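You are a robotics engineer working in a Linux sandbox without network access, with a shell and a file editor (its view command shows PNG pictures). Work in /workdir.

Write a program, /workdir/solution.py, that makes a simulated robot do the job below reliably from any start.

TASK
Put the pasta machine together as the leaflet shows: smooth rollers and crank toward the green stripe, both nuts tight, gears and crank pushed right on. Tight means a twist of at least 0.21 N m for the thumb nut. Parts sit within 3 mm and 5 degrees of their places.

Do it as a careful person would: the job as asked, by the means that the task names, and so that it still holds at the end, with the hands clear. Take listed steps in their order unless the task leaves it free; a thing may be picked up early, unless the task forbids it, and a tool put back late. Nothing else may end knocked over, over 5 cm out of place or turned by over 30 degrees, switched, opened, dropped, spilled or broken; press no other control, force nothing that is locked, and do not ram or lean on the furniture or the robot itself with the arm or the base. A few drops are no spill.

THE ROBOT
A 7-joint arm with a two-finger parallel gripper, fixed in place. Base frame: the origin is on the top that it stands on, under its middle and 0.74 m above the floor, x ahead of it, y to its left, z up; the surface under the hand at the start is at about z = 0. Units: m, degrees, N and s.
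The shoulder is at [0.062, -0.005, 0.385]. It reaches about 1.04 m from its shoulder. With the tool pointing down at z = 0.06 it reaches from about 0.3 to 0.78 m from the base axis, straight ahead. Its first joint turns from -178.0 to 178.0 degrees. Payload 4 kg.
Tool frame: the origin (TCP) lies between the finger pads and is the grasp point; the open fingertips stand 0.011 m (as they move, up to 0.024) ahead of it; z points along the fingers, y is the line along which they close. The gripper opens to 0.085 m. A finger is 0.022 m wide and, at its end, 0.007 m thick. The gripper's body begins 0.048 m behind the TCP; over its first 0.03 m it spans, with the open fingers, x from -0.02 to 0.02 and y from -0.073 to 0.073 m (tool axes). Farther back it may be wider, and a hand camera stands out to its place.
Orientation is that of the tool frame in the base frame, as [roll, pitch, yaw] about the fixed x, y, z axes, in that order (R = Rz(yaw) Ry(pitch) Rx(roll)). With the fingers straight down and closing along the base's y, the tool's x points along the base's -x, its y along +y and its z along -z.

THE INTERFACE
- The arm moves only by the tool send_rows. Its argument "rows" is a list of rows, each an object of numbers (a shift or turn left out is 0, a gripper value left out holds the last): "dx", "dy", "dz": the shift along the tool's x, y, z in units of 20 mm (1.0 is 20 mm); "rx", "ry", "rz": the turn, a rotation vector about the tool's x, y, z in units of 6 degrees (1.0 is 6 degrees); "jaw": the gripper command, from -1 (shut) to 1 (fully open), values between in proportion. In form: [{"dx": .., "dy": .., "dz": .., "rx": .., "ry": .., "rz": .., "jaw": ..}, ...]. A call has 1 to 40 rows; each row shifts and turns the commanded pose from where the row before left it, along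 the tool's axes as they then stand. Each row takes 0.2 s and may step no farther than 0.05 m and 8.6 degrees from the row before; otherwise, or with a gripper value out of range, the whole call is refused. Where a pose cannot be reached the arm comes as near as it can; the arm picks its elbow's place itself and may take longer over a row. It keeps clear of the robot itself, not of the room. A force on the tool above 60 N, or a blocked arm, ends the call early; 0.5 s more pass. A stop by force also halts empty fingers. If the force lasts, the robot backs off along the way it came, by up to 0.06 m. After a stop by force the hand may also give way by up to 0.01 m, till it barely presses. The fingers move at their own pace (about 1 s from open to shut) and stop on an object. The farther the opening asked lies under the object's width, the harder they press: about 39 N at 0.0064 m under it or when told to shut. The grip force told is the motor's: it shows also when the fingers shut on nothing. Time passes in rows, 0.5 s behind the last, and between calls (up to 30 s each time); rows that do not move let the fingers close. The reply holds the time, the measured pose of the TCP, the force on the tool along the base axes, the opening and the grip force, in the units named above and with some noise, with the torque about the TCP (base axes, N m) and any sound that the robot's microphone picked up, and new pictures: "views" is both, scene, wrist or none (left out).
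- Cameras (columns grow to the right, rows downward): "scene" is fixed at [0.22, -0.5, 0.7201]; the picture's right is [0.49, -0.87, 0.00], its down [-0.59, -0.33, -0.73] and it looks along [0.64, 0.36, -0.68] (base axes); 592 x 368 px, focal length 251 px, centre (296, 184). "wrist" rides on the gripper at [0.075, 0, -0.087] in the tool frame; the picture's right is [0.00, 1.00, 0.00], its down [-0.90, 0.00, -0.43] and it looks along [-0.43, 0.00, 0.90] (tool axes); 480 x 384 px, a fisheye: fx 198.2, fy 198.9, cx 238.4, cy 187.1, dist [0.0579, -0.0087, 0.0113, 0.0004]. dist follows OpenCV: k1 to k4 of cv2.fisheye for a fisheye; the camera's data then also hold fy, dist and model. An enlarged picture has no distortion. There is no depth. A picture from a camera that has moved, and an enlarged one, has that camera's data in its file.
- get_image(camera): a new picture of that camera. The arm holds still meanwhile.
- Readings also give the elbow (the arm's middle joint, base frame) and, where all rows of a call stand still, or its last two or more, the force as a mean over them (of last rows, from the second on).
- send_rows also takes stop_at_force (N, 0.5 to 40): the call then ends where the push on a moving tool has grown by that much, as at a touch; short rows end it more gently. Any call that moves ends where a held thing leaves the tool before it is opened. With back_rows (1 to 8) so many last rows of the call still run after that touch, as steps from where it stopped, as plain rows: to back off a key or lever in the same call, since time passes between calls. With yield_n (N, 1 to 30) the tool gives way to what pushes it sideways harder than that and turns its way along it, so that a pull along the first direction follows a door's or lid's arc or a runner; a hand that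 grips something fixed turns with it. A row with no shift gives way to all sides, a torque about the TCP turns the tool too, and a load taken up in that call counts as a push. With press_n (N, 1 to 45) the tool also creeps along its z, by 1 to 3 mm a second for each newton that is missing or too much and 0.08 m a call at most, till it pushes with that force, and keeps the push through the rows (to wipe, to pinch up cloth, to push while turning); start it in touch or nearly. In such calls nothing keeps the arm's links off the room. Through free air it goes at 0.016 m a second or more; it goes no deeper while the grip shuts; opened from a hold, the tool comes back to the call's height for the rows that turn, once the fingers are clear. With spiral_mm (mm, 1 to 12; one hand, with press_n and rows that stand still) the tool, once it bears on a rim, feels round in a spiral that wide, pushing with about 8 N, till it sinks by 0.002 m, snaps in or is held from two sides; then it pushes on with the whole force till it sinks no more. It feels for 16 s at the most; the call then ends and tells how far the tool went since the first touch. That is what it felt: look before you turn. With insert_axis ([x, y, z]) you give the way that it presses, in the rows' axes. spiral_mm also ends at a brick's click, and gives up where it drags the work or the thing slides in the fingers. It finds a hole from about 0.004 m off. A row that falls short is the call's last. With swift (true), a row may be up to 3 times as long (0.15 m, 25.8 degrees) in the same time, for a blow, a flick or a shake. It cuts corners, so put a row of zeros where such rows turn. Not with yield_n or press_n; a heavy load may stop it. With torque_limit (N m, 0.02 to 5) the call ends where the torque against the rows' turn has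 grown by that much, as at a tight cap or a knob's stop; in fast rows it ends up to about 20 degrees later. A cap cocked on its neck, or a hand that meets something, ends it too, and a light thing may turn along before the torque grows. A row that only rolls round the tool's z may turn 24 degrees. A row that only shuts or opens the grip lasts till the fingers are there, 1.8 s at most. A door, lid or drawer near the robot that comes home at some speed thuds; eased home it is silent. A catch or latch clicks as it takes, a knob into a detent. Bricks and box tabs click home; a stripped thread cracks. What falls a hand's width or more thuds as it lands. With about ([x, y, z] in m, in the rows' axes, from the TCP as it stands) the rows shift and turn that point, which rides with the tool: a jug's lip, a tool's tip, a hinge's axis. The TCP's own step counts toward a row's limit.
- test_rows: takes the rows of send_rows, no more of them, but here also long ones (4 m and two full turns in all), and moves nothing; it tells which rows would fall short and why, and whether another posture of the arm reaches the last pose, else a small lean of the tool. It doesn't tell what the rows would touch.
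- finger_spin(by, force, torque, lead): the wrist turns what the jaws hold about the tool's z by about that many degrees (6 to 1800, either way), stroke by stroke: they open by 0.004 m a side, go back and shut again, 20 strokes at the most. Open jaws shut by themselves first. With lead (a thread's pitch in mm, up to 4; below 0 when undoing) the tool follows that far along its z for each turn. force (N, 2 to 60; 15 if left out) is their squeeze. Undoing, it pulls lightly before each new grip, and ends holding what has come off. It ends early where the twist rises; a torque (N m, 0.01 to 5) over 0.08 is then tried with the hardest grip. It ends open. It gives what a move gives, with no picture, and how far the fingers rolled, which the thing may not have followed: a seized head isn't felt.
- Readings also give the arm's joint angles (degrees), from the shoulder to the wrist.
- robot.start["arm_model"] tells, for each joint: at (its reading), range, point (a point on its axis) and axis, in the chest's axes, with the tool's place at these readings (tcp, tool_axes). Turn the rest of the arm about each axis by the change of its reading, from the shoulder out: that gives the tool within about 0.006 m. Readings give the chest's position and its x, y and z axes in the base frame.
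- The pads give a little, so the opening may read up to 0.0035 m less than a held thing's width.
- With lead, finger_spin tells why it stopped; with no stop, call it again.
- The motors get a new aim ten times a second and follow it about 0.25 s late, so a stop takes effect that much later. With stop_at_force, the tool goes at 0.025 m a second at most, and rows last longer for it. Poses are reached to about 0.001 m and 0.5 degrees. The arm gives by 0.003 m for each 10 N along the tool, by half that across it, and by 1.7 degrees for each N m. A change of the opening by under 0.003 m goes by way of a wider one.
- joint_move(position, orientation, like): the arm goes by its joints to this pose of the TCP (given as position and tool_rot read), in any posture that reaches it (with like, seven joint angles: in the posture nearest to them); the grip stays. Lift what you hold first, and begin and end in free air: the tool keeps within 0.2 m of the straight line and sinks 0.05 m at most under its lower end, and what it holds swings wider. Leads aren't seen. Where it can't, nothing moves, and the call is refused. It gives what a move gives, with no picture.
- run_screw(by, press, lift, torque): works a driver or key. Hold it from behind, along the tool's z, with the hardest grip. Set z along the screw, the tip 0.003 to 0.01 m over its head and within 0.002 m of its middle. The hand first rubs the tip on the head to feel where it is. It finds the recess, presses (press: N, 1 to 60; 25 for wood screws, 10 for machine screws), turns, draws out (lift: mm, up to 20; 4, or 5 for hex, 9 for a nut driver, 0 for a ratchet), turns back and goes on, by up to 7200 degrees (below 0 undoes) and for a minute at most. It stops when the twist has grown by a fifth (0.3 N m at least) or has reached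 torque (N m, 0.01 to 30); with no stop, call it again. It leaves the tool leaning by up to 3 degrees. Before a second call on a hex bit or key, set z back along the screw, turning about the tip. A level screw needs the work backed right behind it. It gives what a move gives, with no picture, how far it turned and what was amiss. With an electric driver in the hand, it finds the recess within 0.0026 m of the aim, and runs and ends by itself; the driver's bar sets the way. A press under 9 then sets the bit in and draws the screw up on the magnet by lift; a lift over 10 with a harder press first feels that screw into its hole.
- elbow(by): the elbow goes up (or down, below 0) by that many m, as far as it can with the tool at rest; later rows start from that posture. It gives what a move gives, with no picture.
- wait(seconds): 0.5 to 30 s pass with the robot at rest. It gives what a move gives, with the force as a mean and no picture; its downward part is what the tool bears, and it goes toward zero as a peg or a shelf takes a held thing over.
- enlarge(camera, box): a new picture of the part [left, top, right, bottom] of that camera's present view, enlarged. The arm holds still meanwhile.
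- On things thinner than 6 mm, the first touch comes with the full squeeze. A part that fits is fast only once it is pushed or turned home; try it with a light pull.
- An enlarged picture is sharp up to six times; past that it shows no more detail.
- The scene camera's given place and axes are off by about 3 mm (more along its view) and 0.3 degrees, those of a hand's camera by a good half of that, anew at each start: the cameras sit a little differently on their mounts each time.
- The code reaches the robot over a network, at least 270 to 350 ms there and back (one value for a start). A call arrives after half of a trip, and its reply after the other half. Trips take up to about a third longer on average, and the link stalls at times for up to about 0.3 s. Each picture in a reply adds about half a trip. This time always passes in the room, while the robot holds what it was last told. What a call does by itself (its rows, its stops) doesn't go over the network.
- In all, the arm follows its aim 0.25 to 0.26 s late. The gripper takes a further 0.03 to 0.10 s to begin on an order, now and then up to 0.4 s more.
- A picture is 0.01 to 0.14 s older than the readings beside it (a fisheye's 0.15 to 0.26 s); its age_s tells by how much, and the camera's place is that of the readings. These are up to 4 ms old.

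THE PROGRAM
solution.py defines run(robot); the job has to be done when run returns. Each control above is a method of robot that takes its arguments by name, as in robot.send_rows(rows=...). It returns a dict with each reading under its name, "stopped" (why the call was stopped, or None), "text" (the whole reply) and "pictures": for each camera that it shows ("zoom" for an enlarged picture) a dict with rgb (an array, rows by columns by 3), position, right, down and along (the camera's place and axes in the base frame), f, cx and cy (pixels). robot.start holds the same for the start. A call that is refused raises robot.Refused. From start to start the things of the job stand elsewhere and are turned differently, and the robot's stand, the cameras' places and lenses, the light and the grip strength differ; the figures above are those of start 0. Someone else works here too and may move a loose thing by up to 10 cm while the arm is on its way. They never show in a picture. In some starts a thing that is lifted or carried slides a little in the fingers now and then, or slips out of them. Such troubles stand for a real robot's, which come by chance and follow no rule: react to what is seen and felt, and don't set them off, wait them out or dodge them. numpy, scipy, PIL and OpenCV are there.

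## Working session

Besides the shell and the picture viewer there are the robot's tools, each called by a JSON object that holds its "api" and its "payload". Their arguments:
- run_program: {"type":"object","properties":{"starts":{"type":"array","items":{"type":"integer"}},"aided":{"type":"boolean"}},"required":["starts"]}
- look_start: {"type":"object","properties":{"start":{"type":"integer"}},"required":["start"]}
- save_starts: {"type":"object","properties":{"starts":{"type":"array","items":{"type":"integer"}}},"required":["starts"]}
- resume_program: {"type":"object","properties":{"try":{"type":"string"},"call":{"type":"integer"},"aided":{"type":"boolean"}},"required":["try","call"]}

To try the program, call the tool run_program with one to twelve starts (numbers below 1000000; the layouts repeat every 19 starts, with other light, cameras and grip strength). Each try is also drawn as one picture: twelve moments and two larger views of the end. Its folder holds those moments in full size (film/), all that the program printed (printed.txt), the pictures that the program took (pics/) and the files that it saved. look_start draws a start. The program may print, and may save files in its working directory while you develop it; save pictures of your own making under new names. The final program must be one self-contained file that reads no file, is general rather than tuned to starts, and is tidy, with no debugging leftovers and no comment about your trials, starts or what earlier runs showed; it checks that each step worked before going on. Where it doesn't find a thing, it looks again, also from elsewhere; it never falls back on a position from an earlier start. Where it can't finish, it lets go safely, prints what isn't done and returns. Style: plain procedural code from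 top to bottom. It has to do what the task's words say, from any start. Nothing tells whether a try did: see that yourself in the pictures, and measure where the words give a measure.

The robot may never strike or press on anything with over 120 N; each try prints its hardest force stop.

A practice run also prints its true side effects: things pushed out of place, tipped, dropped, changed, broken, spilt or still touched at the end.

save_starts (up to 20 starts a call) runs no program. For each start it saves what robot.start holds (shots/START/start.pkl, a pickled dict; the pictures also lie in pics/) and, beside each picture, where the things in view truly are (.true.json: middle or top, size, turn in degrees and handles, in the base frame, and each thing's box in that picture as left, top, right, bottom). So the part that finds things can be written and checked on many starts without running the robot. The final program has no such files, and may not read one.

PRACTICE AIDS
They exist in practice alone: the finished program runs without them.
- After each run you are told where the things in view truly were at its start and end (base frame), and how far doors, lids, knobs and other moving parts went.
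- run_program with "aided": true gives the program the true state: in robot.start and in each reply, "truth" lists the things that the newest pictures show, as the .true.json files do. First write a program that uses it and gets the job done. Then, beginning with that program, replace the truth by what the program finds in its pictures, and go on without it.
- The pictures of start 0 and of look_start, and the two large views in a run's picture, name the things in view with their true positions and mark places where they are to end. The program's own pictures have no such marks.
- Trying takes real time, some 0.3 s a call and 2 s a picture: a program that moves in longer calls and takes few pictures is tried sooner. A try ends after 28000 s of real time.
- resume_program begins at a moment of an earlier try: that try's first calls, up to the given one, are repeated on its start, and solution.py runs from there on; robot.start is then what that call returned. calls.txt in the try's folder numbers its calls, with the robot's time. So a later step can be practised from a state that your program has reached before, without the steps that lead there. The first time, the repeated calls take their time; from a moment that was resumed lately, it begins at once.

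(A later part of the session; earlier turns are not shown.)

View /workdir/tmp/a.png

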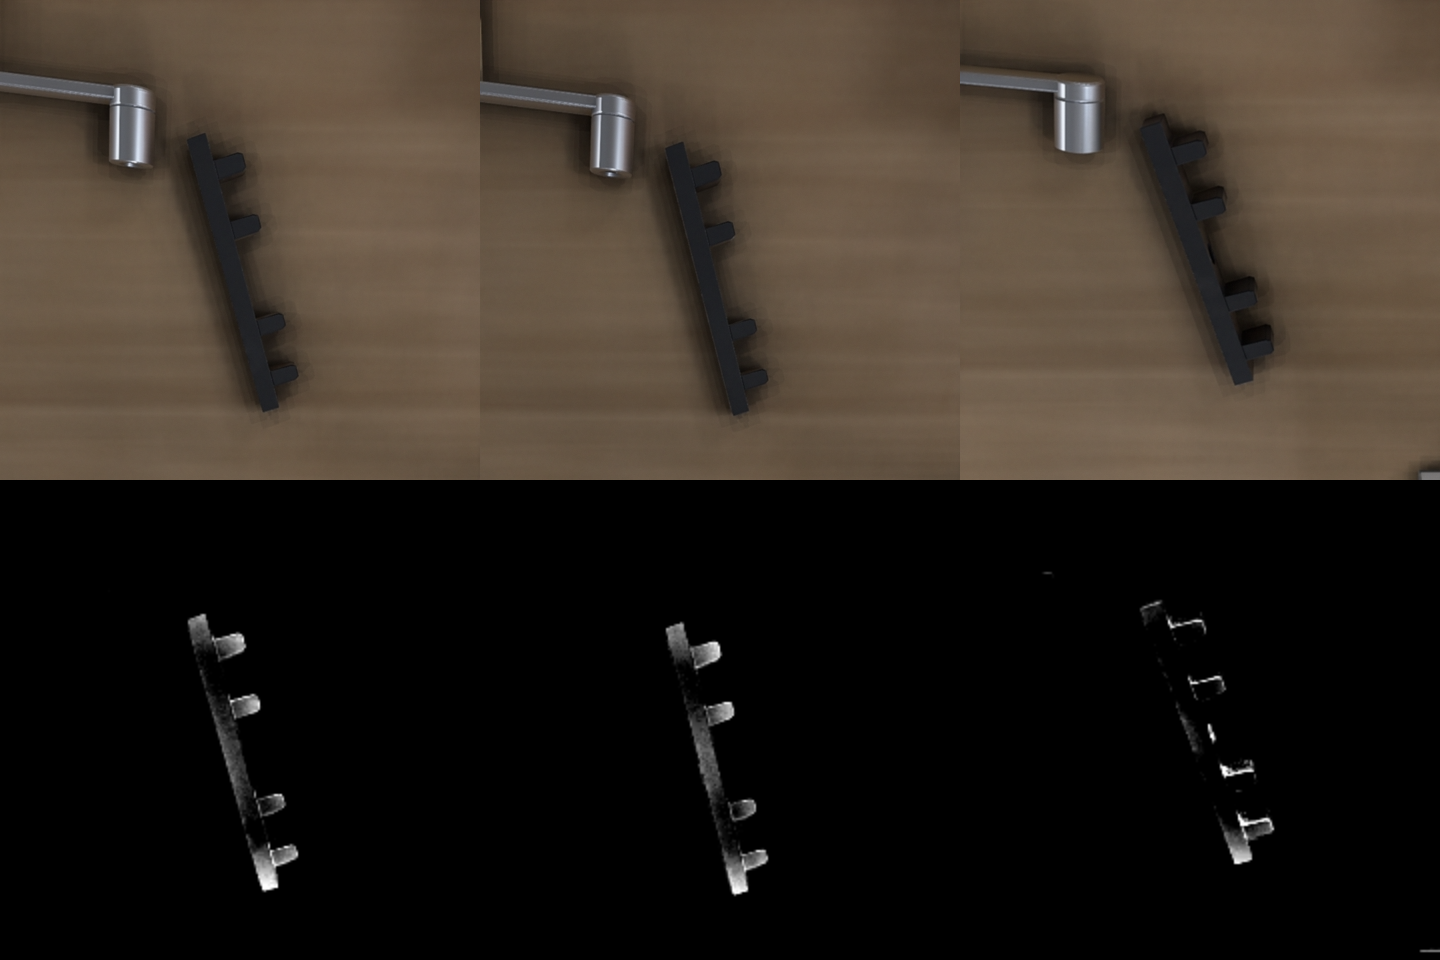

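```bash
cd /workdir && wc -l src/*.py && cat src/g_zstray.py
```

```text
    88 src/a_geo.py
   233 src/b_shapes.py
    85 src/c_arm.py
   172 src/d_travel.py
    62 src/dbg.py
   226 src/e_see.py
   162 src/f_machine.py
   290 src/g_survey.py
   281 src/g_zstray.py
   295 src/h_plan.py
   270 src/i_hand.py
   301 src/j_steps.py
    29 src/k_main.py
  2494 total


# ---------------------------------------------------------------- finding a part that has fallen, however it lies
# Its colour in several views marks the cells of space that it may fill. Poses climb toward those cells,
# and the best of them are fitted to the edges.

VOXEL = 0.003
RANDOM = np.random.default_rng(0)
TINTS = {"frame": "red", "chute": "grey", "smooth": "metal", "grooved": "brass", "bar": "dark", "tie": "metal",
         "nut": "brass", "gear": "ivory", "crank": "metal"}
# The turns that bring each side of a part up, leaving out those that look like another.
UPRIGHT, OVER, ON_X, ON_Y = np.eye(4), turn(X, 180), turn(Y, -90), turn(X, 90)
SIDES = {"frame": [UPRIGHT, ON_X, ON_Y, OVER], "chute": [UPRIGHT], "smooth": [UPRIGHT, ON_X], "grooved": [UPRIGHT, ON_X],
         "bar": [UPRIGHT, OVER, ON_X, ON_Y], "tie": [UPRIGHT, ON_Y, ON_X], "nut": [UPRIGHT, ON_X], "gear": [UPRIGHT, ON_X],
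         "crank": [UPRIGHT, OVER, ON_X, OVER @ ON_X, ON_Y, OVER @ ON_Y]}


def views_round(spot, half):
    """Pictures of the space round a spot from above and from the sides that the hand can get to."""
    out = spot[:2] - SHOULDER[:2]
    aims = [np.r_[SHOULDER[:2] + unit(out) * far, spot[2]] for far in (np.linalg.norm(out), np.clip(np.linalg.norm(out), 0.38, 0.7))]
    above = next((T for aim in aims for far in (0.3, 0.36, 0.42) if (T := look_from(aim, far, 0.25)) is not None), None)
    block = corners_of({"boxes": [np.outer([-half, half], [1, 1, 0.4])]}, shift(*spot))
    views = []
    for move in [] if above is None else ((0, 0), (0, -0.17), (0.15, 0), (0, 0.17), (-0.1, 0)):
        for share in (1, 0.6):
            T = lifted(shift(*above[:2, :2] @ move * share) @ above, 0.001)
            if joints_for(T) is not None and clearance(moving_boxes(T, 0.085), obstacles()) > 0.022:
                travel(T)
                if not views:
                    set_gap(0.085)
                views.append(photograph(block))
                break
    return views


def signs_of(kind, view):
    """For every other pixel, how much speaks for (up to 1) or against a part of the kind, and how far off the known things are."""
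    rgb = cv2.resize(view["rgb"], None, fx=0.5, fy=0.5, interpolation=cv2.INTER_AREA).astype(np.float32)
    tint = np.clip(colours(rgb, np.ones(rgb.shape[:2], bool))[TINTS[kind]], 0, 1).ravel()
    pixels = np.indices(rgb.shape[:2])[::-1].reshape(2, -1).T * 2 + 0.5
    camera = camera_of(view)
    ends = apply(camera, unit(np.c_[(pixels - view["middle"]) / view["f"], np.ones(len(pixels))]))

    def depths(T, solids, grown):
        eye = apply(inv(T), camera[:3, 3])
        return first_hit(eye, apply(inv(T), ends) - eye, solids, -grown)

    doubtful = np.isinf(depths(S["table"], [box_solid(TABLE_TOP)], 0)) | np.isfinite(depths(np.eye(4), map(box_solid, STAND), 0.005))
    layers = [np.where(behind_hand(view, ends), 0, 2.0)]
    for part in S["parts"]:
        shape = SHAPES[part["kind"]]
        pieces = [[solid] for solid in shape["solids"]] if shape["rods"] else [shape["solids"]]
        layers += [depths(part["pose"], solids, 0.002) for solids in pieces]
        if part["kind"] == "leaflet":
            doubtful |= np.isfinite(depths(part["pose"], map(box_solid, shape["boxes"]), 0.01))
    nearest = np.argmin(layers, axis=0)
    doubtful |= (nearest > 0) & (np.bincount(nearest, tint) > 0.3 * np.bincount(nearest))[nearest]
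    signs = np.minimum(2.5 * tint - 1, np.where(doubtful, 0.1, 1))
    return [image.reshape(rgb.shape[:2]).astype(np.float32) for image in (signs, np.min(layers, axis=0))]


def within(points, shape, shrink):
    return np.any([np.all(points @ normals.T < offsets - shrink, axis=-1) for normals, offsets in shape["solids"]], axis=0)


def carve(kind, views, corner, size):
    """For each cell of a block of space, how likely a part of the kind fills it, and how high it is over what could bear it."""
    points = corner + VOXEL * np.moveaxis(np.indices(size), 0, -1)
    filled = np.zeros(size, np.float32)
    for view in views:
        signs, depth = signs_of(kind, view)
        local = apply(inv(camera_of(view)), points.reshape(size[0], -1, 3))
        pixels = project(view, local)
        seen = inside(view, pixels) & (np.linalg.norm(local, axis=2) < sample(depth, pixels / 2 - 0.25) + 0.003)
        filled += (sample(signs, pixels / 2 - 0.25) * seen).reshape(size) / len(views)
    solid = points[..., 2] < -0.001
    for part in S["parts"]:
        if part["kind"] != "leaflet":
            corners = corners_of(SHAPES[part["kind"]], part["pose"])
            low, high = (np.clip((end - corner) / VOXEL, 0, size).astype(int) for end in (corners.min(0), corners.max(0) + VOXEL))
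            block = tuple(map(slice, low, high))
            solid[block] |= within(apply(inv(part["pose"]), points[block]), SHAPES[part["kind"]], 0.001)
    levels = np.arange(size[2])
    ground = np.maximum.accumulate(maximum_filter(solid, (5, 5, 1)) * levels, axis=2)
    return {"filled": filled, "blurred": gaussian_filter(filled, 1.2), "solid": solid, "height": VOXEL * (levels - ground), "corner": corner}


def body_points(kind, shrink):
    corners = corners_of(SHAPES[kind], np.eye(4))
    points = RANDOM.uniform(corners.min(0), corners.max(0), (30000, 3))
    return points[within(points, SHAPES[kind], shrink)]


@functools.cache
def probes(kind):
    """Points spread through the body of a part, and the weight that each has for its colour."""
    points = body_points(kind, 0.001)
    chosen, far = [], np.full(len(points), np.inf)
    for _ in range(90):
        chosen.append(points[far.argmax()])
        far = np.minimum(far, np.linalg.norm(points - chosen[-1], axis=1))
    low, high = {"grooved": (-0.071, 0.071), "crank": (0.021, 0.028)}.get(kind, (-1, 1))
    coloured = np.array([low < point[0] < high for point in chosen])
    return np.array(chosen), coloured / coloured.sum()


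def merit(kind, space, poses, grid="filled"):
    """For each pose, how well the part lies in likely cells, out of other things and on something that bears it."""
    points, weights = probes(kind)
    cells = np.rint((apply_each(poses, points) - space["corner"]) / VOXEL).astype(int)
    cells = np.ravel_multi_index(np.moveaxis(cells, -1, 0), space[grid].shape, mode="clip")
    floating = np.maximum(space["height"].ravel()[cells].min(-1) - 0.007, 0)
    return space[grid].ravel()[cells] @ weights - 3 * space["solid"].ravel()[cells].mean(-1) - 12 * floating


def climb(kind, poses, rate, stride, rounds):
    """Shake each pose about the part's middle and keep the moves that rate higher; returns the poses, best first."""
    middle = probes(kind)[0].mean(0)
    squares = (probes(kind)[0] - middle) ** 2
    sizes = stride / np.r_[1, 1, 1, np.sqrt(squares.sum(1)[:, None] - squares).max(0)]
    scores = rate(poses)
    for _ in range(rounds):
        moved = poses @ shift(*middle) @ twists(sizes * RANDOM.uniform(-1, 1, (len(poses), 6)) ** 3) @ shift(*-middle)
        tried = rate(moved)
        poses, scores = np.where((tried > scores)[:, None, None], moved, poses), np.maximum(tried, scores)
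    return poses[np.argsort(-scores)]


def guesses_by_colour(kind, space, side, count=900):
    """The two poses that fill the likeliest cells with a given side of the part more or less up."""
    points, weights = probes(kind)
    odds = np.maximum(space["blurred"], 0).ravel().astype(float) ** 3 + 1e-15
    cells = np.stack(np.unravel_index(RANDOM.choice(len(odds), count, p=odds / odds.sum()), space["blurred"].shape), 1)
    poses = twists(np.c_[space["corner"] + VOXEL * cells, RANDOM.uniform(-1, 1, (count, 3)) * [0.25, 0.25, np.pi]]) @ side
    poses = poses @ twists(np.c_[-points[RANDOM.choice(len(points), count, p=weights)], np.zeros((count, 3))])
    for grid, stride, kept in (("blurred", 0.024, 300), ("blurred", 0.012, 120), ("filled", 0.006, 120), ("filled", 0.003, 120)):
        poses = climb(kind, poses, lambda P: merit(kind, space, P, grid) - (P[:, 2, :3] @ side[2, :3] < 0.6), stride, 35)[:kept]
    middle = shift(*apply(poses[0], weights @ points))
    return [poses[0], middle @ turn(Z, 180) @ inv(middle) @ poses[0]] + [T for T in poses if unlike(kind, T, poses[0]) > 0.008][:1]


def unlike(kind, A, B):
    """How far a part is from one pose in another, not counting turns that leave it looking the same."""
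    if kind in ("smooth", "grooved", "wheel"):
        marks = [(side * (0.007 if kind == "wheel" else 0.108), 0, 0.012) for side in (-1, 1)]
    elif kind in ("nut", "gear"):
        marks = [(0, 0, -0.007), (0, 0, 0.021)]
    else:
        marks = corners_of(SHAPES[kind], np.eye(4))
    return np.linalg.norm(apply(A, marks)[:, None] - apply(B, marks), axis=2).min(1).max()


def turned_in_place(kind, T, turned):
    middle = shift(*middle_of({"kind": kind, "pose": np.eye(4)}))
    return T @ middle @ turned @ inv(middle)


def levelled(kind, T, side=UPRIGHT, keep=None):
    """A pose turned till the side is up, or as nearly so as an axis of the part allows that is kept as it lies."""
    up, top = T[2, :3], side[2, :3]
    axis = unit(np.cross(top, up) + 1e-9) if keep is None else keep
    return turned_in_place(kind, T, turn(axis, np.degrees(np.arctan2(np.cross(top, up) @ axis, top @ up))))


def distinct(kind, poses):
    chosen = []
    for T in poses:
        if all(unlike(kind, T, other) > 0.003 for other in chosen):
            chosen.append(T)
    return chosen


def find_fallen(kind, views, spot):
    """Search the views for a part near a spot; returns its likeliest pose and how well they show it there, from 0 to about 1."""
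    space = carve(kind, views, np.r_[spot[:2] - 0.2, -0.006], (134, 134, 74))
    length = np.eye(3)[np.ptp(probes(kind)[0], axis=0).argmax()]
    starts = []
    for side in SIDES[kind]:
        for T in guesses_by_colour(kind, space, side):
            starts += [T, levelled(kind, T, side)] + [levelled(kind, T, side, length)] * int(abs(length @ side[2, :3]) < 0.5)
    for stride, blur, count, kept in ((0.012, 3, 40, 6), (0.008, 2, 100, 4)):
        rated = []
        for T in distinct(kind, starts):
            matches = edges_to_match(SHAPES[kind], T, views, others_than({"pose": T}), blur, 70)

            def rate(poses):
                return contrast(matches, poses) + 0.15 * merit(kind, space, poses)

            best = climb(kind, np.tile(T, (count, 1, 1)), rate, stride, 40)[:1]
            rated.append((rate(best)[0], best[0]))
        starts = [T for score, T in sorted(rated, key=lambda item: -item[0])[:kept]]
    places = [place_of(step) @ OTHER_WAY_UP.get(name, UPRIGHT) for step, (name, *_) in enumerate(BUILD) if family(name) == kind]
    starts += [T for T in places if merit(kind, space, T[None])[0] > 0]
    fits = [fit_close(kind, T, views, np.eye(6), others_than({"pose": T}), 0.004) for T in starts]
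    merits = merit(kind, space, np.array([T for T, share in fits]))
    for (T, share), m in zip(fits, merits): log("    found", kind, fmt(inv(S["machine"]) @ T), "share %.2f merit %.2f" % (share, m))
    best = np.argmax([share * max(0.2 + m, 0) ** 0.4 for (T, share), m in zip(fits, merits)])
    T, share = fits[best]
    return T, (share + np.clip(merits[best] - 0.3, 0, 0.5) / 4) * (merits[best] > 0.03)


def as_it_lies(kind, T):
    """A loose part at a pose, with the upper of its alike sides as its top; it is astray unless it lies level on the table."""
    T, kind = T @ OTHER_WAY_UP.get(kind, UPRIGHT), family(kind)
    if kind in ("smooth", "grooved"):
        T = levelled(kind, T, keep=X)
    elif kind in ("tie", "nut", "gear") and T[2, 2] < 0:
        T = turned_in_place(kind, T, OVER)
    options = [(kind, T)]
    if kind == "gear":
        options.append(("wheel", levelled("wheel", T @ inv(ON_RIM), keep=X)))
    elif kind == "crank":
        options.append(("crank over", T @ CRANK_OVER))
    for name, found in options:
        level = levelled(name, found)
        level = flat(*level[:2, 3], heading(level))
        if np.abs(corners_of(SHAPES[name], level) - corners_of(SHAPES[name], found)).max() < 0.0045:
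            return {"kind": name, "pose": level, "fitted": False, "astray": False}
    return {"kind": kind, "pose": T, "fitted": False, "astray": True}


def search(kind, spot):
    """Look from all sides for a part that may lie anyhow near a spot, and list it; returns whether it was found."""
    spot, enough = np.r_[spot[:2], 0.05], 0.45
    for half in (0.15, 0.03 + np.abs(probes(kind)[0] - probes(kind)[0].mean(0)).max() / 2):
        views = views_round(spot, half)
        T, shown = find_fallen(kind, views, spot) if len(views) > 2 else (None, 0)
        if shown < enough:
            return False
        spot, enough = middle_of({"kind": kind, "pose": T}), 0.5 if shown > 0.8 else 0.62
    S["parts"].append(dict(as_it_lies(kind, T), fresh=True))
    log("  FOUND", S["parts"][-1]["kind"], S["parts"][-1]["astray"], fmt(inv(S["machine"]) @ S["parts"][-1]["pose"]))
    return True


def odd_spots(layers, kind):
    """Up to three spots of the table that show a kind's colour where no listed part lies."""
    tint = np.clip(layers[12][TINTS[kind]], 0, 1)
    spots, on_top = on_table(layers, tint.shape, CELL)
    spots = apply(S["table"], spots)
    tint = gaussian_filter(tint * on_top * (room_on_table(spots, obstacles()) > 0.012), 4)
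    peaks = (tint == maximum_filter(tint, 61)) & (tint > 0.15)
    return list(spots[peaks][np.argsort(-tint[peaks])][:3])


def loose_parts(kind):
    return [part for part in S["parts"] if family(part["kind"]) == family(kind) and not part["fitted"]]


def forget(part):
    S["parts"] = [other for other in S["parts"] if other is not part]
    return middle_of(part)


def in_sight(part):
    """Look at a part anew; returns whether it was seen well."""
    if part["astray"]:
        return part.pop("fresh", False)
    for attempt in range(2):
        before, view = part["pose"], look_again(part)
        share = 0 if view is None else refine(part, [view])
        if apart(before, part["pose"])[0] < 0.02:
            break
    return share > 0.35


def find_again(kind, spots):
    """Look for a part that is missing from the list: round the spots, then over the whole table and the machine."""
    kind = family(kind)
    if any(search(kind, spot) for spot in spots):
        return
    for offset in (0.0, 0.04):
        layers = survey(offset)
        spots = [forget(part) for part in loose_parts(kind) if not part["astray"] and not in_sight(part)]
        if sum(family(part["kind"]) == kind for part in S["parts"]) == COUNTS[kind]:
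            return
        round_machine = [apply(S["machine"], (0.1 * side, -2 * offset, 0)) for side in (-1, 1)]
        if any(search(kind, spot) for spot in spots + odd_spots(layers, kind) + round_machine):
            return
    raise Trouble("a %s was not found" % NAMES[kind])
```

```bash
cd /workdir && cat src/i_hand.py
```

```text
# ---------------------------------------------------------------- taking, checking and letting go

def draw_out():
    """Draw the held part slowly clear of what it lay on or in; returns whether it came free."""
    start, world, boxes = S["tool"], obstacles(), SHAPES[S["held"]["kind"]]["boxes"]
    paths = []
    for way in (Z, -start[:3, 2]):
        path = [shift(*way * far) @ start for far in np.arange(0.025, 0.22, 0.01)]
        clear = [clearance(placed(T @ S["grip"], boxes), world) > 0.008 for T in path[:-1]] + [True]
        paths.append(path[:clear.index(True) + 1])
    for path in sorted(paths, key=lambda path: room_for(path, S["gap"], world) < 0):
        if not follow(path[-1:], step=0.005, stop_at_force=10) or not holding():
            return True
        follow([start], step=0.005, stop_at_force=10)
    return False


def take(part, way):
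    """Grip a loose part and lift it; returns whether it is in the hand."""
    kind, G = part["kind"], way["pose"]
    part["tries"] = part.get("tries", 0) + 1
    set_gap(way["width"] + OPEN)
    travel(part["pose"] @ G @ shift(z=-BACK))
    before = part["pose"]
    close = photograph(corners_of(SHAPES[kind], before, 0.012))
    seen, share = fit_close(kind, before, [close], level_moves(part), others_than(part))
    log("  close", kind, fmt(inv(before) @ seen), "%.2f" % share)
    if share < (0.4 if part["tries"] == 1 else 0.25) or apart(before, seen)[0] > 0.005:
        return False
    part["pose"] = seen
    T = seen @ G
    if follow([T @ shift(z=-0.035), T], rest=1, stop_at_force=6) and apart(S["tool"], T)[0] > 0.002:
        follow([T @ shift(z=-BACK)])
        return False
    off = untwist(inv(S["tool"]) @ T) * [1, 0, 1, 0, 1, 0]
    set_gap(0)
    S["held"], S["grip"], S["width"] = part, twist(off) @ inv(G), way["width"]
    if not holding() or (part["astray"] and not draw_out()):
        let_go(OPEN)
        return False
    if not part["astray"]:
        follow([shift(z=0.025) @ S["tool"]], step=0.008)
    still_holding()
    part["tries"] = 0
    return True


def let_go(opening=0.006):
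    """Open the fingers a little and draw them back."""
    set_gap(S["width"] + opening)
    S["held"] = None
    follow([S["tool"] @ shift(z=-0.04)], step=0.012)


def check_grip():
    """Measure from a picture how far the held part has slid down and turned between the fingers; returns whether it has."""
    kind, T = S["held"]["kind"], S["tool"] @ S["grip"]
    view = photograph(corners_of(SHAPES[kind], T, 0.008))
    pads = inv(T) @ tool_of(view) @ shift(z=fingertip(S["gap"]) - 0.006)
    middle, closing = pads[:3, 3], pads[:3, 1]
    down = unit(closing * (T[2, :3] @ closing) - T[2, :3])
    # The last two moves only take up the play of the fingers and the camera.
    free = np.array([np.r_[down, 0, 0, 0], np.r_[np.cross(middle, closing), closing],
                     np.r_[closing, 0, 0, 0], np.r_[np.cross(middle, down), down]])
    others = others_than(S["held"])
    seen, share = fit_close(kind, T, [view], free, others, 0.0003)
    ranges = np.arange(-0.002, {"frame": 0.026, "chute": 0.014}.get(kind, 0.006), 0.001), span(0.24, 0.02)
    starts = [T] + ([] if kind in TEETH or share > 0.8 else slide_to_edges(SHAPES[kind], T, [view], ranges, free[:2], others, 2.5))
    moved, better = max((fit_close(kind, start, [view], free, others, 0.002) for start in starts), key=lambda result: result[1])
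    log("  held", kind, fmt(inv(pads) @ inv(T) @ seen @ pads), "%.2f" % share, fmt(inv(pads) @ inv(T) @ moved @ pads), "%.2f" % better)
    if better > share + 0.15:
        seen, share = moved, better
    slid, turned = np.linalg.lstsq(free.T, untwist(inv(T) @ seen), rcond=None)[0][:2]
    if share < 0.55 or (abs(slid) < 0.002 and abs(turned) < np.radians(1.5)):
        return False
    S["grip"] = S["grip"] @ shift(*middle + down * slid) @ turn(closing, np.degrees(turned)) @ shift(*-middle)
    log("  SLID %.1f %.1f" % (slid / MM, np.degrees(turned)))
    return True


def entry_of(goal):
    return shift(*goal["entry"]) @ goal["pose"] @ inv(S["grip"])


def bring(goal):
    """Carry the held part to where it enters its goal."""
    travel(entry_of(goal))
    check_grip()


def set_down(goal):
    """Put the held part on the table."""
    bring(goal)
    follow([shift(z=0.004) @ goal["pose"] @ inv(S["grip"])], step=0.005, stop_at_force=4)
    follow([shift(z=-0.001) @ goal["pose"] @ inv(S["grip"])], step=0.001, stop_at_force=2)
    part = S["held"]
    let_go(OPEN)
    part.update(as_it_lies(part["kind"], goal["pose"]))


def put_back():
    """Open the hand; what is still in it is first brought back toward its old place and lowered till it rests."""
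    part = S["held"]
    if S["gap"] > 0.003:
        S["width"] = S["gap"]
        with contextlib.suppress(Trouble):
            travel(entry_of({"pose": part["pose"], "entry": Z * 0.04}))
        follow([shift(z=-S["tool"][2, 3]) @ S["tool"]], step=0.004, stop_at_force=3)
    part["pose"] = S["tool"] @ S["grip"]
    let_go(OPEN)
    return part


def shift_aside(part, ways, world):
    """Move a part to a free spot from which it can be taken in one of the ways; returns whether that could be tried."""
    kind = part["kind"]
    plan = way_to_free_spot(part, shifting_grasps(kind), kind, ways, world)
    log("stage", kind, plan and (fmt(plan[0]["pose"] @ DOWN), fmt(inv(S["machine"]) @ plan[1]["pose"])))
    if plan is not None and take(part, plan[0]):
        set_down(plan[1])
    return plan is not None


def stand_up(part, ways, world):
    """Tip a gear onto its rim at a free spot; returns whether that could be tried."""
    slants = [tipping(cost, yaw, tilt) for tilt, cost in ((-50, 0), (-44, 4), (42, 10), (48, 10)) for yaw in range(0, 360, 20)]
    plan = way_to_free_spot(part, slants, "wheel", ways, world)
    log("stand", plan and (fmt(plan[0]["pose"] @ DOWN), fmt(inv(S["machine"]) @ plan[1]["spot"])))
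    if plan is not None and take(part, plan[0]):
        set_down(plan[1])
    return plan is not None


def lay_down(part):
    """Bring a part that is astray to a free spot, right way up or else on a side from which it can be set right."""
    world, kind = obstacles(part), part["kind"]
    options = ways_to_rest(kind) + [(None, [rest]) for rest in resting(kind, Y, (-90, 90)) if kind in ("frame", "bar")]
    for name, rests in options:
        holds = holds_from_any_side(kind, part["pose"], rests)
        holds = list(itertools.islice((hold for hold in holds if room_to_pick(kind, part["pose"], hold, world) >= 0.001), 40))
        if name is not None:
            onward = [way for way in grasps(name) or shifting_grasps(name) if way["cost"] < 15]
        else:
            onward = holds and [dict(hold, pose=rests[0] @ hold["pose"]) for hold in holds_from_any_side(kind, rests[0], options[0][1])[:10]]
        plan = way_to_free_spot(part, holds, name or kind, onward, world)
        log("stage lay", name, len(holds), plan and (plan[0]["width"], round(plan[0]["cost"]), fmt(plan[0]["pose"] @ DOWN), fmt(inv(S["machine"]) @ plan[1]["pose"])))
        if plan is not None:
            if take(part, plan[0]):
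                set_down(plan[1])
            return True
    return False


def slide_chute(part, ways, world):
    """Slide the chute over the table by its fin till it can be taken; returns whether that could be tried."""
    options = [(far * side, grips) for grips in (ways, grasps("chute")) for far in np.arange(0.03, 0.22, 0.015) for side in (1, -1)]
    for far, grips in options:
        path = [part["pose"] @ shift(y=k) for k in np.linspace(0, far, 7)]
        eaves = [apply(T, [(x, y, 0) for x in span(0.064, 0.016) for y in (-0.055, 0.055)]) for T in path[1:]]
        ends = [path[-1] @ shift(y=-k * np.sign(far)) for k in (0, 0.012)]
        if room_on_table(np.array(eaves), world).min() < 0.004 or not all(can_pick("chute", T, grips, world) for T in ends):
            continue
        for G, gap in astride_fin():
            hands = [T @ G for T in path]
            if room_for(hands + [hands[k] @ shift(z=-BACK) for k in (0, -1)], gap, world) < 0.004:
                continue
            log("stage drag%d" % (far * 1000), fmt(G @ DOWN))
            set_gap(gap)
            travel(hands[0] @ shift(z=-BACK))
            if not follow([hands[0]], step=0.005, stop_at_force=5):
                follow([hands[-1]], step=0.005, stop_at_force=12)
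                part["pose"] = shift(*(S["tool"] - hands[0])[:2, 3]) @ part["pose"] @ shift(y=-0.005 * np.sign(far))
            follow([S["tool"] @ shift(z=-0.04)], step=0.012)
            return True
    return False


def behind(part, way, world):
    """Poses in which the shut fingers stand just clear of a part, low down, ready to push it one way; the least slanting first."""
    body = placed(part["pose"], SHAPES[part["kind"]]["boxes"])
    low = max(corners_of(SHAPES[part["kind"]], part["pose"])[:, 2].min(), 0) + 0.002
    for tilt, yaw, higher in itertools.product((0, 20, -20, 35, -35, 50, -50), range(0, 360, 30), (0, 0.004)):
        tip = shift(*middle_of(part)[:2], low + higher + 0.011 * abs(np.sin(np.radians(tilt))))
        T = tip @ turn(Z, np.degrees(np.arctan2(way[1], way[0])) + yaw) @ DOWN @ turn(Y, tilt) @ shift(z=-fingertip(0))
        backed = (shift(*-way * far) @ T for far in np.arange(0.015, 0.14, 0.004))
        if joints_for(T, 10) is not None:
            T = next((T for T in backed if clearance(placed(T, hand_boxes(0)), body) > 0.004), T)
            if room_for([T @ shift(z=-back) for back in (0, 0.02, BACK)], 0, joined([world, body])) > 0.002:
                yield T


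def nudge(part, world):
    """Push a part that cannot be gripped where it lies to where it can, with the shut fingers; returns whether that could be tried."""
    kind, place = part["kind"], part["pose"]
    easy = [way for way in shifting_grasps(kind) if way["cost"] < 50]
    least = min(clearance(placed(shift(z=0.005) @ place, SHAPES[kind]["boxes"]), world) - 0.002, 0.001)
    for angle in sorted(range(0, 360, 15), key=lambda angle: abs((angle + 45) % 90 - 45)):
        way = apply(turn(Z, heading(place) + angle), X)
        for far in np.arange(0.01, 0.17, 0.01):
            moved = shift(*way * far) @ place
            if clearance(placed(shift(z=0.005) @ moved, SHAPES[kind]["boxes"]), world) < least:
                break
            if room_on_table(corners_of(SHAPES[kind], moved), ([], [], [])).min() < 0.02:
                break
            if far < 0.025 or not can_pick(kind, flat(*moved[:2, 3] - way[:2] * 0.01, heading(place)), easy, world):
                continue
            for start in behind(part, way, world):
                path = [shift(*way * k) @ start for k in np.linspace(0, far + 0.005, 6)]
                if room_for(path + [path[-1] @ shift(z=-0.04)], 0, world) > 0.002:
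                    log("stage nudge%d" % (far * 1000), angle, fmt(inv(S["machine"]) @ start @ DOWN))
                    set_gap(0)
                    travel(start @ shift(z=-BACK))
                    if not follow([start], step=0.005, stop_at_force=5):
                        follow(path[-1:], step=0.004, stop_at_force=8)
                        part["pose"] = shift(*(S["tool"] - start)[:2, 3]) @ place
                    follow([shift(*-way * 0.004) @ S["tool"], shift(*-way * 0.004) @ S["tool"] @ shift(z=-0.04)], step=0.012)
                    find_again(kind, [forget(part)])
                    return True
            break
    return False


def clear_round(part):
    """Shift the nearest loose neighbour well away from a part; returns whether that could be tried."""
    own = footprint(part["kind"], part["pose"])
    kept_free = placed(shift(*middle_of(part)[:2]), [box((-220, 220), (-220, 220), (0, 2))])
    near = [other for other in others_than(part) if not (other["fitted"] or other["astray"] or other["kind"] == "leaflet")]
    near.sort(key=lambda other: (clearance(own, footprint(other["kind"], other["pose"])), apart(other["pose"], part["pose"])[0]))
    for other in near[:3]:
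        easy = [way for way in shifting_grasps(other["kind"]) if way["cost"] < 15]
        if in_sight(other) and shift_aside(other, easy, joined([obstacles(other), kept_free])):
            return True
    return False


def fetch(kind, goals):
    """Take a part of a kind so that it can go to one of the goals, by way of a free spot if need be; returns that goal."""
    awkward = []
    for attempt in range(14):
        if not loose_parts(kind):
            find_again(kind, [])
        parts = [part for part in loose_parts(kind) if not any(part is other for other in awkward)]
        if not parts:
            break
        part = min(parts, key=lambda part: (not part["astray"], part["kind"] != kind, apart(part["pose"], goals[0]["pose"])[0]))
        if part.get("tries", 0) > 1 or not in_sight(part):
            find_again(kind, [forget(part)])
            continue
        world = obstacles(part)
        fitting = [dict(goal, pose=goal["pose"] @ CRANK_OVER) for goal in goals] if part["kind"] == "crank over" else goals
        plan = best_way(part, grasps(part["kind"]), fitting)
        log("plan", part["kind"], fmt(inv(S["machine"]) @ part["pose"]), plan and (fmt(plan[0]["pose"] @ DOWN), fmt(inv(S["machine"]) @ plan[1]["pose"])))
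        if plan is not None:
            if take(part, plan[0]):
                return plan[1]
            continue
        if part["astray"]:
            tried = lay_down(part)
        elif part["kind"] == "gear":
            tried = stand_up(part, suited(kind, goals, world), world) or shift_aside(part, shifting_grasps("gear")[:1], world)
        else:
            ways = suited(part["kind"], fitting, world)
            tried = shift_aside(part, ways, world) or kind == "chute" and slide_chute(part, ways, world)
        if not tried and (part["astray"] or len(parts) == 1):
            tried = kind != "chute" and nudge(part, world) or clear_round(part)
        if not tried:
            awkward.append(part)
    raise Trouble("it could not be taken")
```

```bash
cd /workdir && cat src/j_steps.py src/k_main.py
```

```text
# ---------------------------------------------------------------- the leaflet's steps

STUD_TOP, SHAFT_END, FRAME_FACE, AXIS = 170, 108, 88, 115
# The parts in the leaflet's order, with their places on the base (mm; x along the rollers, y away from the stripe).
BUILD = [("frame", -80, 0, 10), ("frame", 80, 0, 10), ("chute", 0, 0, 10), ("smooth", 0, -47, 103), ("smooth", 0, -22, 103),
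         ("grooved", 0, 22, 103), ("grooved", 0, 47, 103), ("bar", -80, 0, 120.5), ("bar", 80, 0, 120.5), ("tie", 0, 0, 143),
         ("nut", -80, 0, 153), ("nut", 80, 0, 153), ("wheel", -95, -47, 103), ("wheel", -95, -22, 103),
         ("wheel", -95, 22, 103), ("wheel", -95, 47, 103), ("crank", 88, -47, 105)]


def crank_at(x, roll):
    return S["machine"] @ shift(x * MM, -0.047, AXIS * MM) @ turn(X, roll) @ shift(z=-0.01)


def place_of(step):
    kind, x, y, z = BUILD[step]
    # The crank sits loosely on its shaft and sags by its own weight.
    sag = shift(z=0.01) @ shift(0.01) @ turn(Z, 3.3) @ shift(-0.01) @ shift(z=-0.01)
    return crank_at(x, -90) @ sag if kind == "crank" else S["machine"] @ shift(x * MM, y * MM, z * MM)


def found_in_place(step):
    """The part that is already where a step wants it, or None; a nut, a gear or the crank need only be on its stud or shaft."""
    kind, x = BUILD[step][:2]
    outward = np.outer(np.arange(0, 0.017, 0.002), {"nut": 0.6 * Z, "wheel": -X, "crank": X}.get(kind, 0 * X))
    for part in S["parts"]:
        if family(part["kind"]) == family(kind) and (part["fitted"] or part["astray"]):
            T = part["pose"] @ inv(ON_RIM) if part["kind"] == "gear" else part["pose"]
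            if min(unlike(kind, T, place_of(step) @ shift(*out)) for out in outward) < (0.01 if kind == "crank" else 0.0035):
                return part
    return None


def make_room(step):
    """Lay down parts that fell while they were shifted; shift each that the step's part would shut in, while it can be reached."""
    built = [placed(place_of(k), SHAPES[BUILD[k][0]]["boxes"]) for k in range(len(BUILD))]
    ground = [obstacles(kinds=("base", "leaflet"))]
    for kind in sorted({family(kind) for kind, *place in BUILD[step + 1:]}):
        for part in loose_parts(kind):
            if part["astray"]:
                if kind != family(BUILD[step][0]) and in_sight(part):
                    lay_down(part)
                continue
            ways = shifting_grasps(part["kind"])
            if can_pick(part["kind"], part["pose"], [way for way in ways if way["cost"] < 55], joined(ground + built[:step + 1])):
                continue
            if can_pick(part["kind"], part["pose"], ways, joined(ground + built[:step])) and in_sight(part):
                shift_aside(part, [way for way in ways if way["cost"] < 15], joined([obstacles(part)] + built))


def height_over(goal):
    """How far the held part still is from its goal, along the way in."""
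    return ((S["tool"] @ S["grip"])[:3, 3] - goal["pose"][:3, 3]) @ unit(goal["entry"])


def pose_over(goal, height):
    return shift(*unit(goal["entry"]) * height) @ goal["pose"] @ inv(S["grip"])


def advance(goal, until, force, mouths=()):
    """Move the held part straight along its way in, slowly past each mouth, till it is so far from the goal."""
    heights = [height_over(goal)]
    while len(heights) == 1 or abs(heights[-1] - until) > 1e-6:
        step = 0.0015 if any(-0.003 < heights[-1] - mouth < 0.008 for mouth in mouths) else 0.005
        heights.append(heights[-1] + np.clip(until - heights[-1], -step, step))
    follow([shift(*unit(goal["entry"]) * (height - heights[0])) @ S["tool"] for height in heights[1:]], stop_at_force=force)
    still_holding()


def feel_for_hole(goal):
    axis = S["tool"][:3, :3].T @ -unit(goal["entry"])
    send([{"dz": 0.0}] * 10, press_n=8, spiral_mm=3, insert_axis=axis.tolist())
    still_holding()


def slide_in(goal, mouths, slack, beyond):
    """Move the held part in past each mouth that it may catch on; returns whether it got to within the slack."""
    if not follow([pose_over(goal, mouths[0] + 0.005)], step=0.005, rest=1, stop_at_force=6):
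        settle(pose_over(goal, mouths[0] + 0.005))
    still_holding()
    for attempt, force in enumerate((4.5, 7, 7, 8)):
        advance(goal, -beyond, force, mouths)
        log("  in", "%.1f" % (height_over(goal) / MM))
        if height_over(goal) < slack or (attempt > 0 and check_grip()):
            return height_over(goal) < slack
        if attempt in (1, 2) or (attempt == 0 and any(abs(height_over(goal) - mouth) < 0.003 for mouth in mouths[:-1])):
            feel_for_hole(goal)
    return height_over(goal) < slack + 0.002


def insert(goal, mouths, slack=0.0018, beyond=0.003):
    """Bring the held part to its goal; where it catches, back out, look and try again."""
    for attempt in range(3):
        bring(goal)
        if slide_in(goal, mouths, slack, beyond):
            log("  seat", S["held"]["kind"], fmt(inv(goal["pose"]) @ S["tool"] @ S["grip"]))
            return
        advance(goal, np.linalg.norm(goal["entry"]), 25)
    raise Trouble("it did not go in")


def leave_at(T):
    """Let go of the held part and list it as fitted."""
    part = S["held"]
    let_go()
    part.update(pose=T, fitted=True, astray=False)
    return part


def set_on_studs(kind, x, z):
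    """Slide a frame, a bearing bar or the tie bar down the studs."""
    over = STUD_TOP + (26 if kind == "frame" else 12) - z
    goal = fetch(kind, [goal_at(x, 0, z, turned, (0, 0, over)) for turned in BOTH_WAYS])
    lugs = 13.5 * MM * (kind == "bar")
    insert(goal, [(STUD_TOP - z) * MM - lugs] + ([lugs + 0.002] if lugs else []) + [0], 0.0018 if kind == "frame" else 0.004)
    return leave_at(goal["pose"])


def set_chute():
    goal = fetch("chute", [goal_at(0, 0, 10, turned, (0, 0, 170)) for turned in BOTH_WAYS])
    insert(goal, [0.004, 0])
    return leave_at(goal["pose"])


def set_roller(kind, y):
    """Lower a roller into its slots; beside another the hand leans away from that, and lets go a little early if it must."""
    goals = [goal_at(0, y, AXIS + higher, turn(X, roll) @ turned @ shift(z=-0.012), (0, 0, 42 - higher), abs(roll) / 3 + 3 * higher)
             for turned in BOTH_WAYS for roll in (0, -20, -28, -35, -45, -55, 20, 35, 45) for higher in (0, 3, 6, 9, 12)]
    goal = fetch(kind, goals)
    still_in = np.linalg.norm(goal["entry"]) - 0.042
    insert(goal, [0.029 + still_in, 0.02 + still_in, 0], 0.006, 0.001)
    return leave_at(S["machine"] @ shift(0, y * MM, 0.103))


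def set_nut(x):
    """Set a nut on its stud; the fingers stay on it."""
    goal = fetch("nut", [goal_at(x, 0, 153, turn(Z, yaw), (0, 0, 29)) for yaw in range(0, 360, 18)])
    insert(goal, [0.017, 0.009], 0.011)
    return S["held"]


def set_gear(y):
    """Set a gear on the end of its shaft."""
    goal = fetch("wheel", [goal_at(-SHAFT_END - 1, y, AXIS, turned @ shift(z=-0.012), (-15, 0, 0)) for turned in BOTH_WAYS])
    insert(goal, [0.006, 0], -0.001, 0.0025)
    return leave_at(goal["pose"])


def set_crank():
    """Set the crank on the front roller's shaft, its arm level or nearly so, and lead it by its handle till it hangs down."""
    goals = []
    for rise in (30, 20, 10, 0, -10):
        for roll, hanging in ((rise, -90), (180 - rise, 270)):
            handle = np.array([apply(crank_at(91, angle), (0, 0.07, 0.01)) for angle in np.linspace(roll, hanging, 13)])
            goals.append({"pose": crank_at(91, roll), "cost": abs(rise) / 5, "entry": S["machine"][:3, 0] * 0.027,
                          "onward": handle - handle[0]})
    goal = fetch("crank", goals)
    insert(goal, [0.017, 0], 0.003, 0.002)
    path = [shift(*move) @ pose_over(goal, height_over(goal)) for move in goal["onward"]]
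    for k in range(0, 12, 3):
        follow(path[k + 1:k + 4], step=0.004, stop_at_force=15)
    settle(path[-1])
    part = leave_at(crank_at(91, -90))
    part["kind"] = "crank"
    return part


def set_part(kind, x, y, z):
    if kind == "chute":
        return set_chute()
    if kind in ("smooth", "grooved"):
        return set_roller(kind, y)
    if kind == "nut":
        return set_nut(x)
    if kind == "wheel":
        return set_gear(y)
    return set_crank() if kind == "crank" else set_on_studs(kind, x, z)


def tighten(part, seat):
    """Spin a nut down its stud, asking for a little less twist once the fingers only slip; returns whether it came tight."""
    if S["held"] is None:
        way = min(grasps("nut"), key=lambda way: apart(seat @ way["pose"], S["tool"])[1])
        S["grip"] = inv(way["pose"])
        set_gap(way["width"] + OPEN)
        travel(shift(z=0.04) @ seat @ way["pose"])
        follow([seat @ way["pose"]], step=0.005, stop_at_force=5)
    S["held"], tight = None, False
    part.update(pose=seat, fitted=True, astray=False)
    for torque in (0.3, 0.3, 0.3, 0.26, 0.24, 0.23, 0.22, 0.22):
        why = note(S["robot"].finger_spin(by=1800, force=20, torque=torque, lead=1.25))["stopped"] or ""
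        height = (S["tool"] @ S["grip"])[2, 3] - seat[2, 3]
        log("  nut over %.1f" % (height / MM), torque, why)
        slipped_at = re.search(r"about ([\d.]+) N m", why)
        tight = height < 0.0065 and ("rose to the torque" in why or bool(slipped_at) and float(slipped_at.group(1)) >= torque)
        if tight or height < -0.005 or "nothing" in why:
            break
    raised = S["tool"] @ shift(z=-0.04)
    follow([raised, raised @ turn(Z, np.clip(S["joints"][6] + 60, -90, 0))], step=0.012)
    return tight


def push_home(side, y, home):
    """Push a part along its shaft with the sides of the fingers; returns whether they met its face at home (mm from the middle)."""
    poses = [[S["machine"] @ shift(side * (x + 11) * MM, y * MM, 0.108) @ turn(Z, yaw) @ DOWN @ shift(z=-fingertip(0.012))
              for x in (home + 20, home - 5)] for yaw in (0, 180)]
    poses = [pair for pair in poses if all(joints_for(T) is not None for T in pair)]
    if not poses:
        raise Trouble("it cannot be reached to be pushed on")
    outside, inside = min(poses, key=lambda pair: apart(pair[0], S["tool"])[1])
    set_gap(0.012)
    travel(shift(z=0.03) @ outside)
    follow([outside], step=0.005, rest=1, stop_at_force=5)
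    for force in (5, 8, 11):
        follow([inside], step=0.0015, stop_at_force=force)
        reached = side * apply(inv(S["machine"]), S["tool"][:3, 3])[0] / MM - 11
        log("  pushed to %.1f" % reached)
        if reached < home + 1.2:
            break
    follow([outside, shift(z=0.04) @ outside], step=0.01)
    return home - 3 < reached < home + 2


def fasten(part, step):
    """Tighten a nut, or push a gear or the crank right on; returns whether that was felt to work."""
    kind, x, y, z = BUILD[step]
    if kind == "nut":
        return tighten(part, place_of(step))
    felt = kind not in ("wheel", "crank") or push_home(np.sign(x), y, FRAME_FACE + (28 if kind == "crank" else 14))
    part.update(kind=kind, pose=place_of(step), fitted=True, astray=False)
    return felt


def shown_in_place(part, views):
    """Whether the views show the machine where it stood and the part in its place."""
    machine, whole = fit(machine_shape(), S["machine"], views)
    free = np.eye(6)[:4 if part["kind"] == "crank" else 3]
    seen, share = fit_close(part["kind"], part["pose"], views, free, others_than(part), 0.002)
    log("  check", part["kind"], fmt(inv(part["pose"]) @ seen), "%.2f" % share, "machine", fmt(inv(S["machine"]) @ machine), "%.2f" % whole, len(views))
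    moved = middle_of(dict(part, pose=seen)) - middle_of(part)
    aside = [np.linalg.norm(np.cross(moved, unit(middle_of(part) - camera_of(view)[:3, 3]))) for view in views]
    play, enough = (0.006, 0.4) if part["kind"] == "crank" else (0.003, 0.55)
    return max(aside) < play and share > enough and apart(machine, S["machine"])[0] < 0.003 and whole > 0.35


def seen_in_place(part):
    corners = np.vstack([corners_of(SHAPES[part["kind"]], part["pose"], 0.01), corners_of(SHAPES["base"], S["machine"])])
    return shown_in_place(part, [photograph(corners)])


def look_for_anew(part):
    """Find the machine again, look at a doubtful part from several sides and, if it is not in its place, search for it."""
    locate_machine()
    if not shown_in_place(part, views_round(middle_of(part), 0.1)):
        find_again(part["kind"], [forget(part)])


def recover(mishap):
    """Find a part that was dropped; after any other mishap, free the hand and look over the machine and the table anew."""
    log("MISHAP", repr(mishap), S["held"] and S["held"]["kind"])
    if S["held"]:
        part = put_back()
        find_again(part["kind"], [forget(part)])
    if not isinstance(mishap, Dropped):
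        locate_machine()
        survey()


def build_step(step):
    """Do one of the leaflet's steps and check it; after a mishap, begin the step anew."""
    mishap, patience = None, 8
    while patience > 0:
        try:
            if mishap is not None:
                recover(mishap)
                mishap = None
            found = found_in_place(step)
            if found is None:
                make_room(step)
            part = found or set_part(*BUILD[step])
            if fasten(part, step) and (found or seen_in_place(part)):
                return
            patience -= 2
            look_for_anew(part)
        except Trouble as trouble:
            mishap = trouble
            patience -= 1 if isinstance(trouble, Dropped) else 3
    raise mishap or Trouble("it would not go right into its place")


def check_gears():
    """Look at the gears once more, now that the crank is on, and put right any that has come off."""
    T = look_from(apply(S["machine"], (-0.11, 0, 0.11)), 0.22)
    if T is not None:
        travel(T)
    steps = [step for step, (kind, *place) in enumerate(BUILD) if kind == "wheel"]
    for step in [step for step in steps if not seen_in_place(found_in_place(step))]:
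        look_for_anew(found_in_place(step))
        build_step(step)


# ---------------------------------------------------------------- the job

def withdraw():
    """Let go safely of anything that is held, and raise the hand clear of the work."""
    if S["held"]:
        put_back()
    with contextlib.suppress(Trouble):
        travel(lifted(S["tool"], max(0.32 - S["tool"][2, 3], 0)))


def run(robot):
    S.clear()
    S.update(robot=robot, parts=[], held=None, mount=np.zeros(6))
    note(robot.start)
    S["lens"] = view_of(robot.start["pictures"]["wrist"])
    to_do = ["fitting a " + NAMES[family(kind)] for kind, *place in BUILD] + ["the last check of the gears"]
    try:
        locate_machine()
        survey()
        for step in range(len(BUILD)):
            build_step(step)
            to_do.pop(0)
        check_gears()
        print("The pasta machine is put together.")
    except (Trouble, robot.Refused) as trouble:
        print("Stopped at %s: %s. Not done: %s." % (to_do[0], trouble, ", ".join(to_do)))
    withdraw()
```

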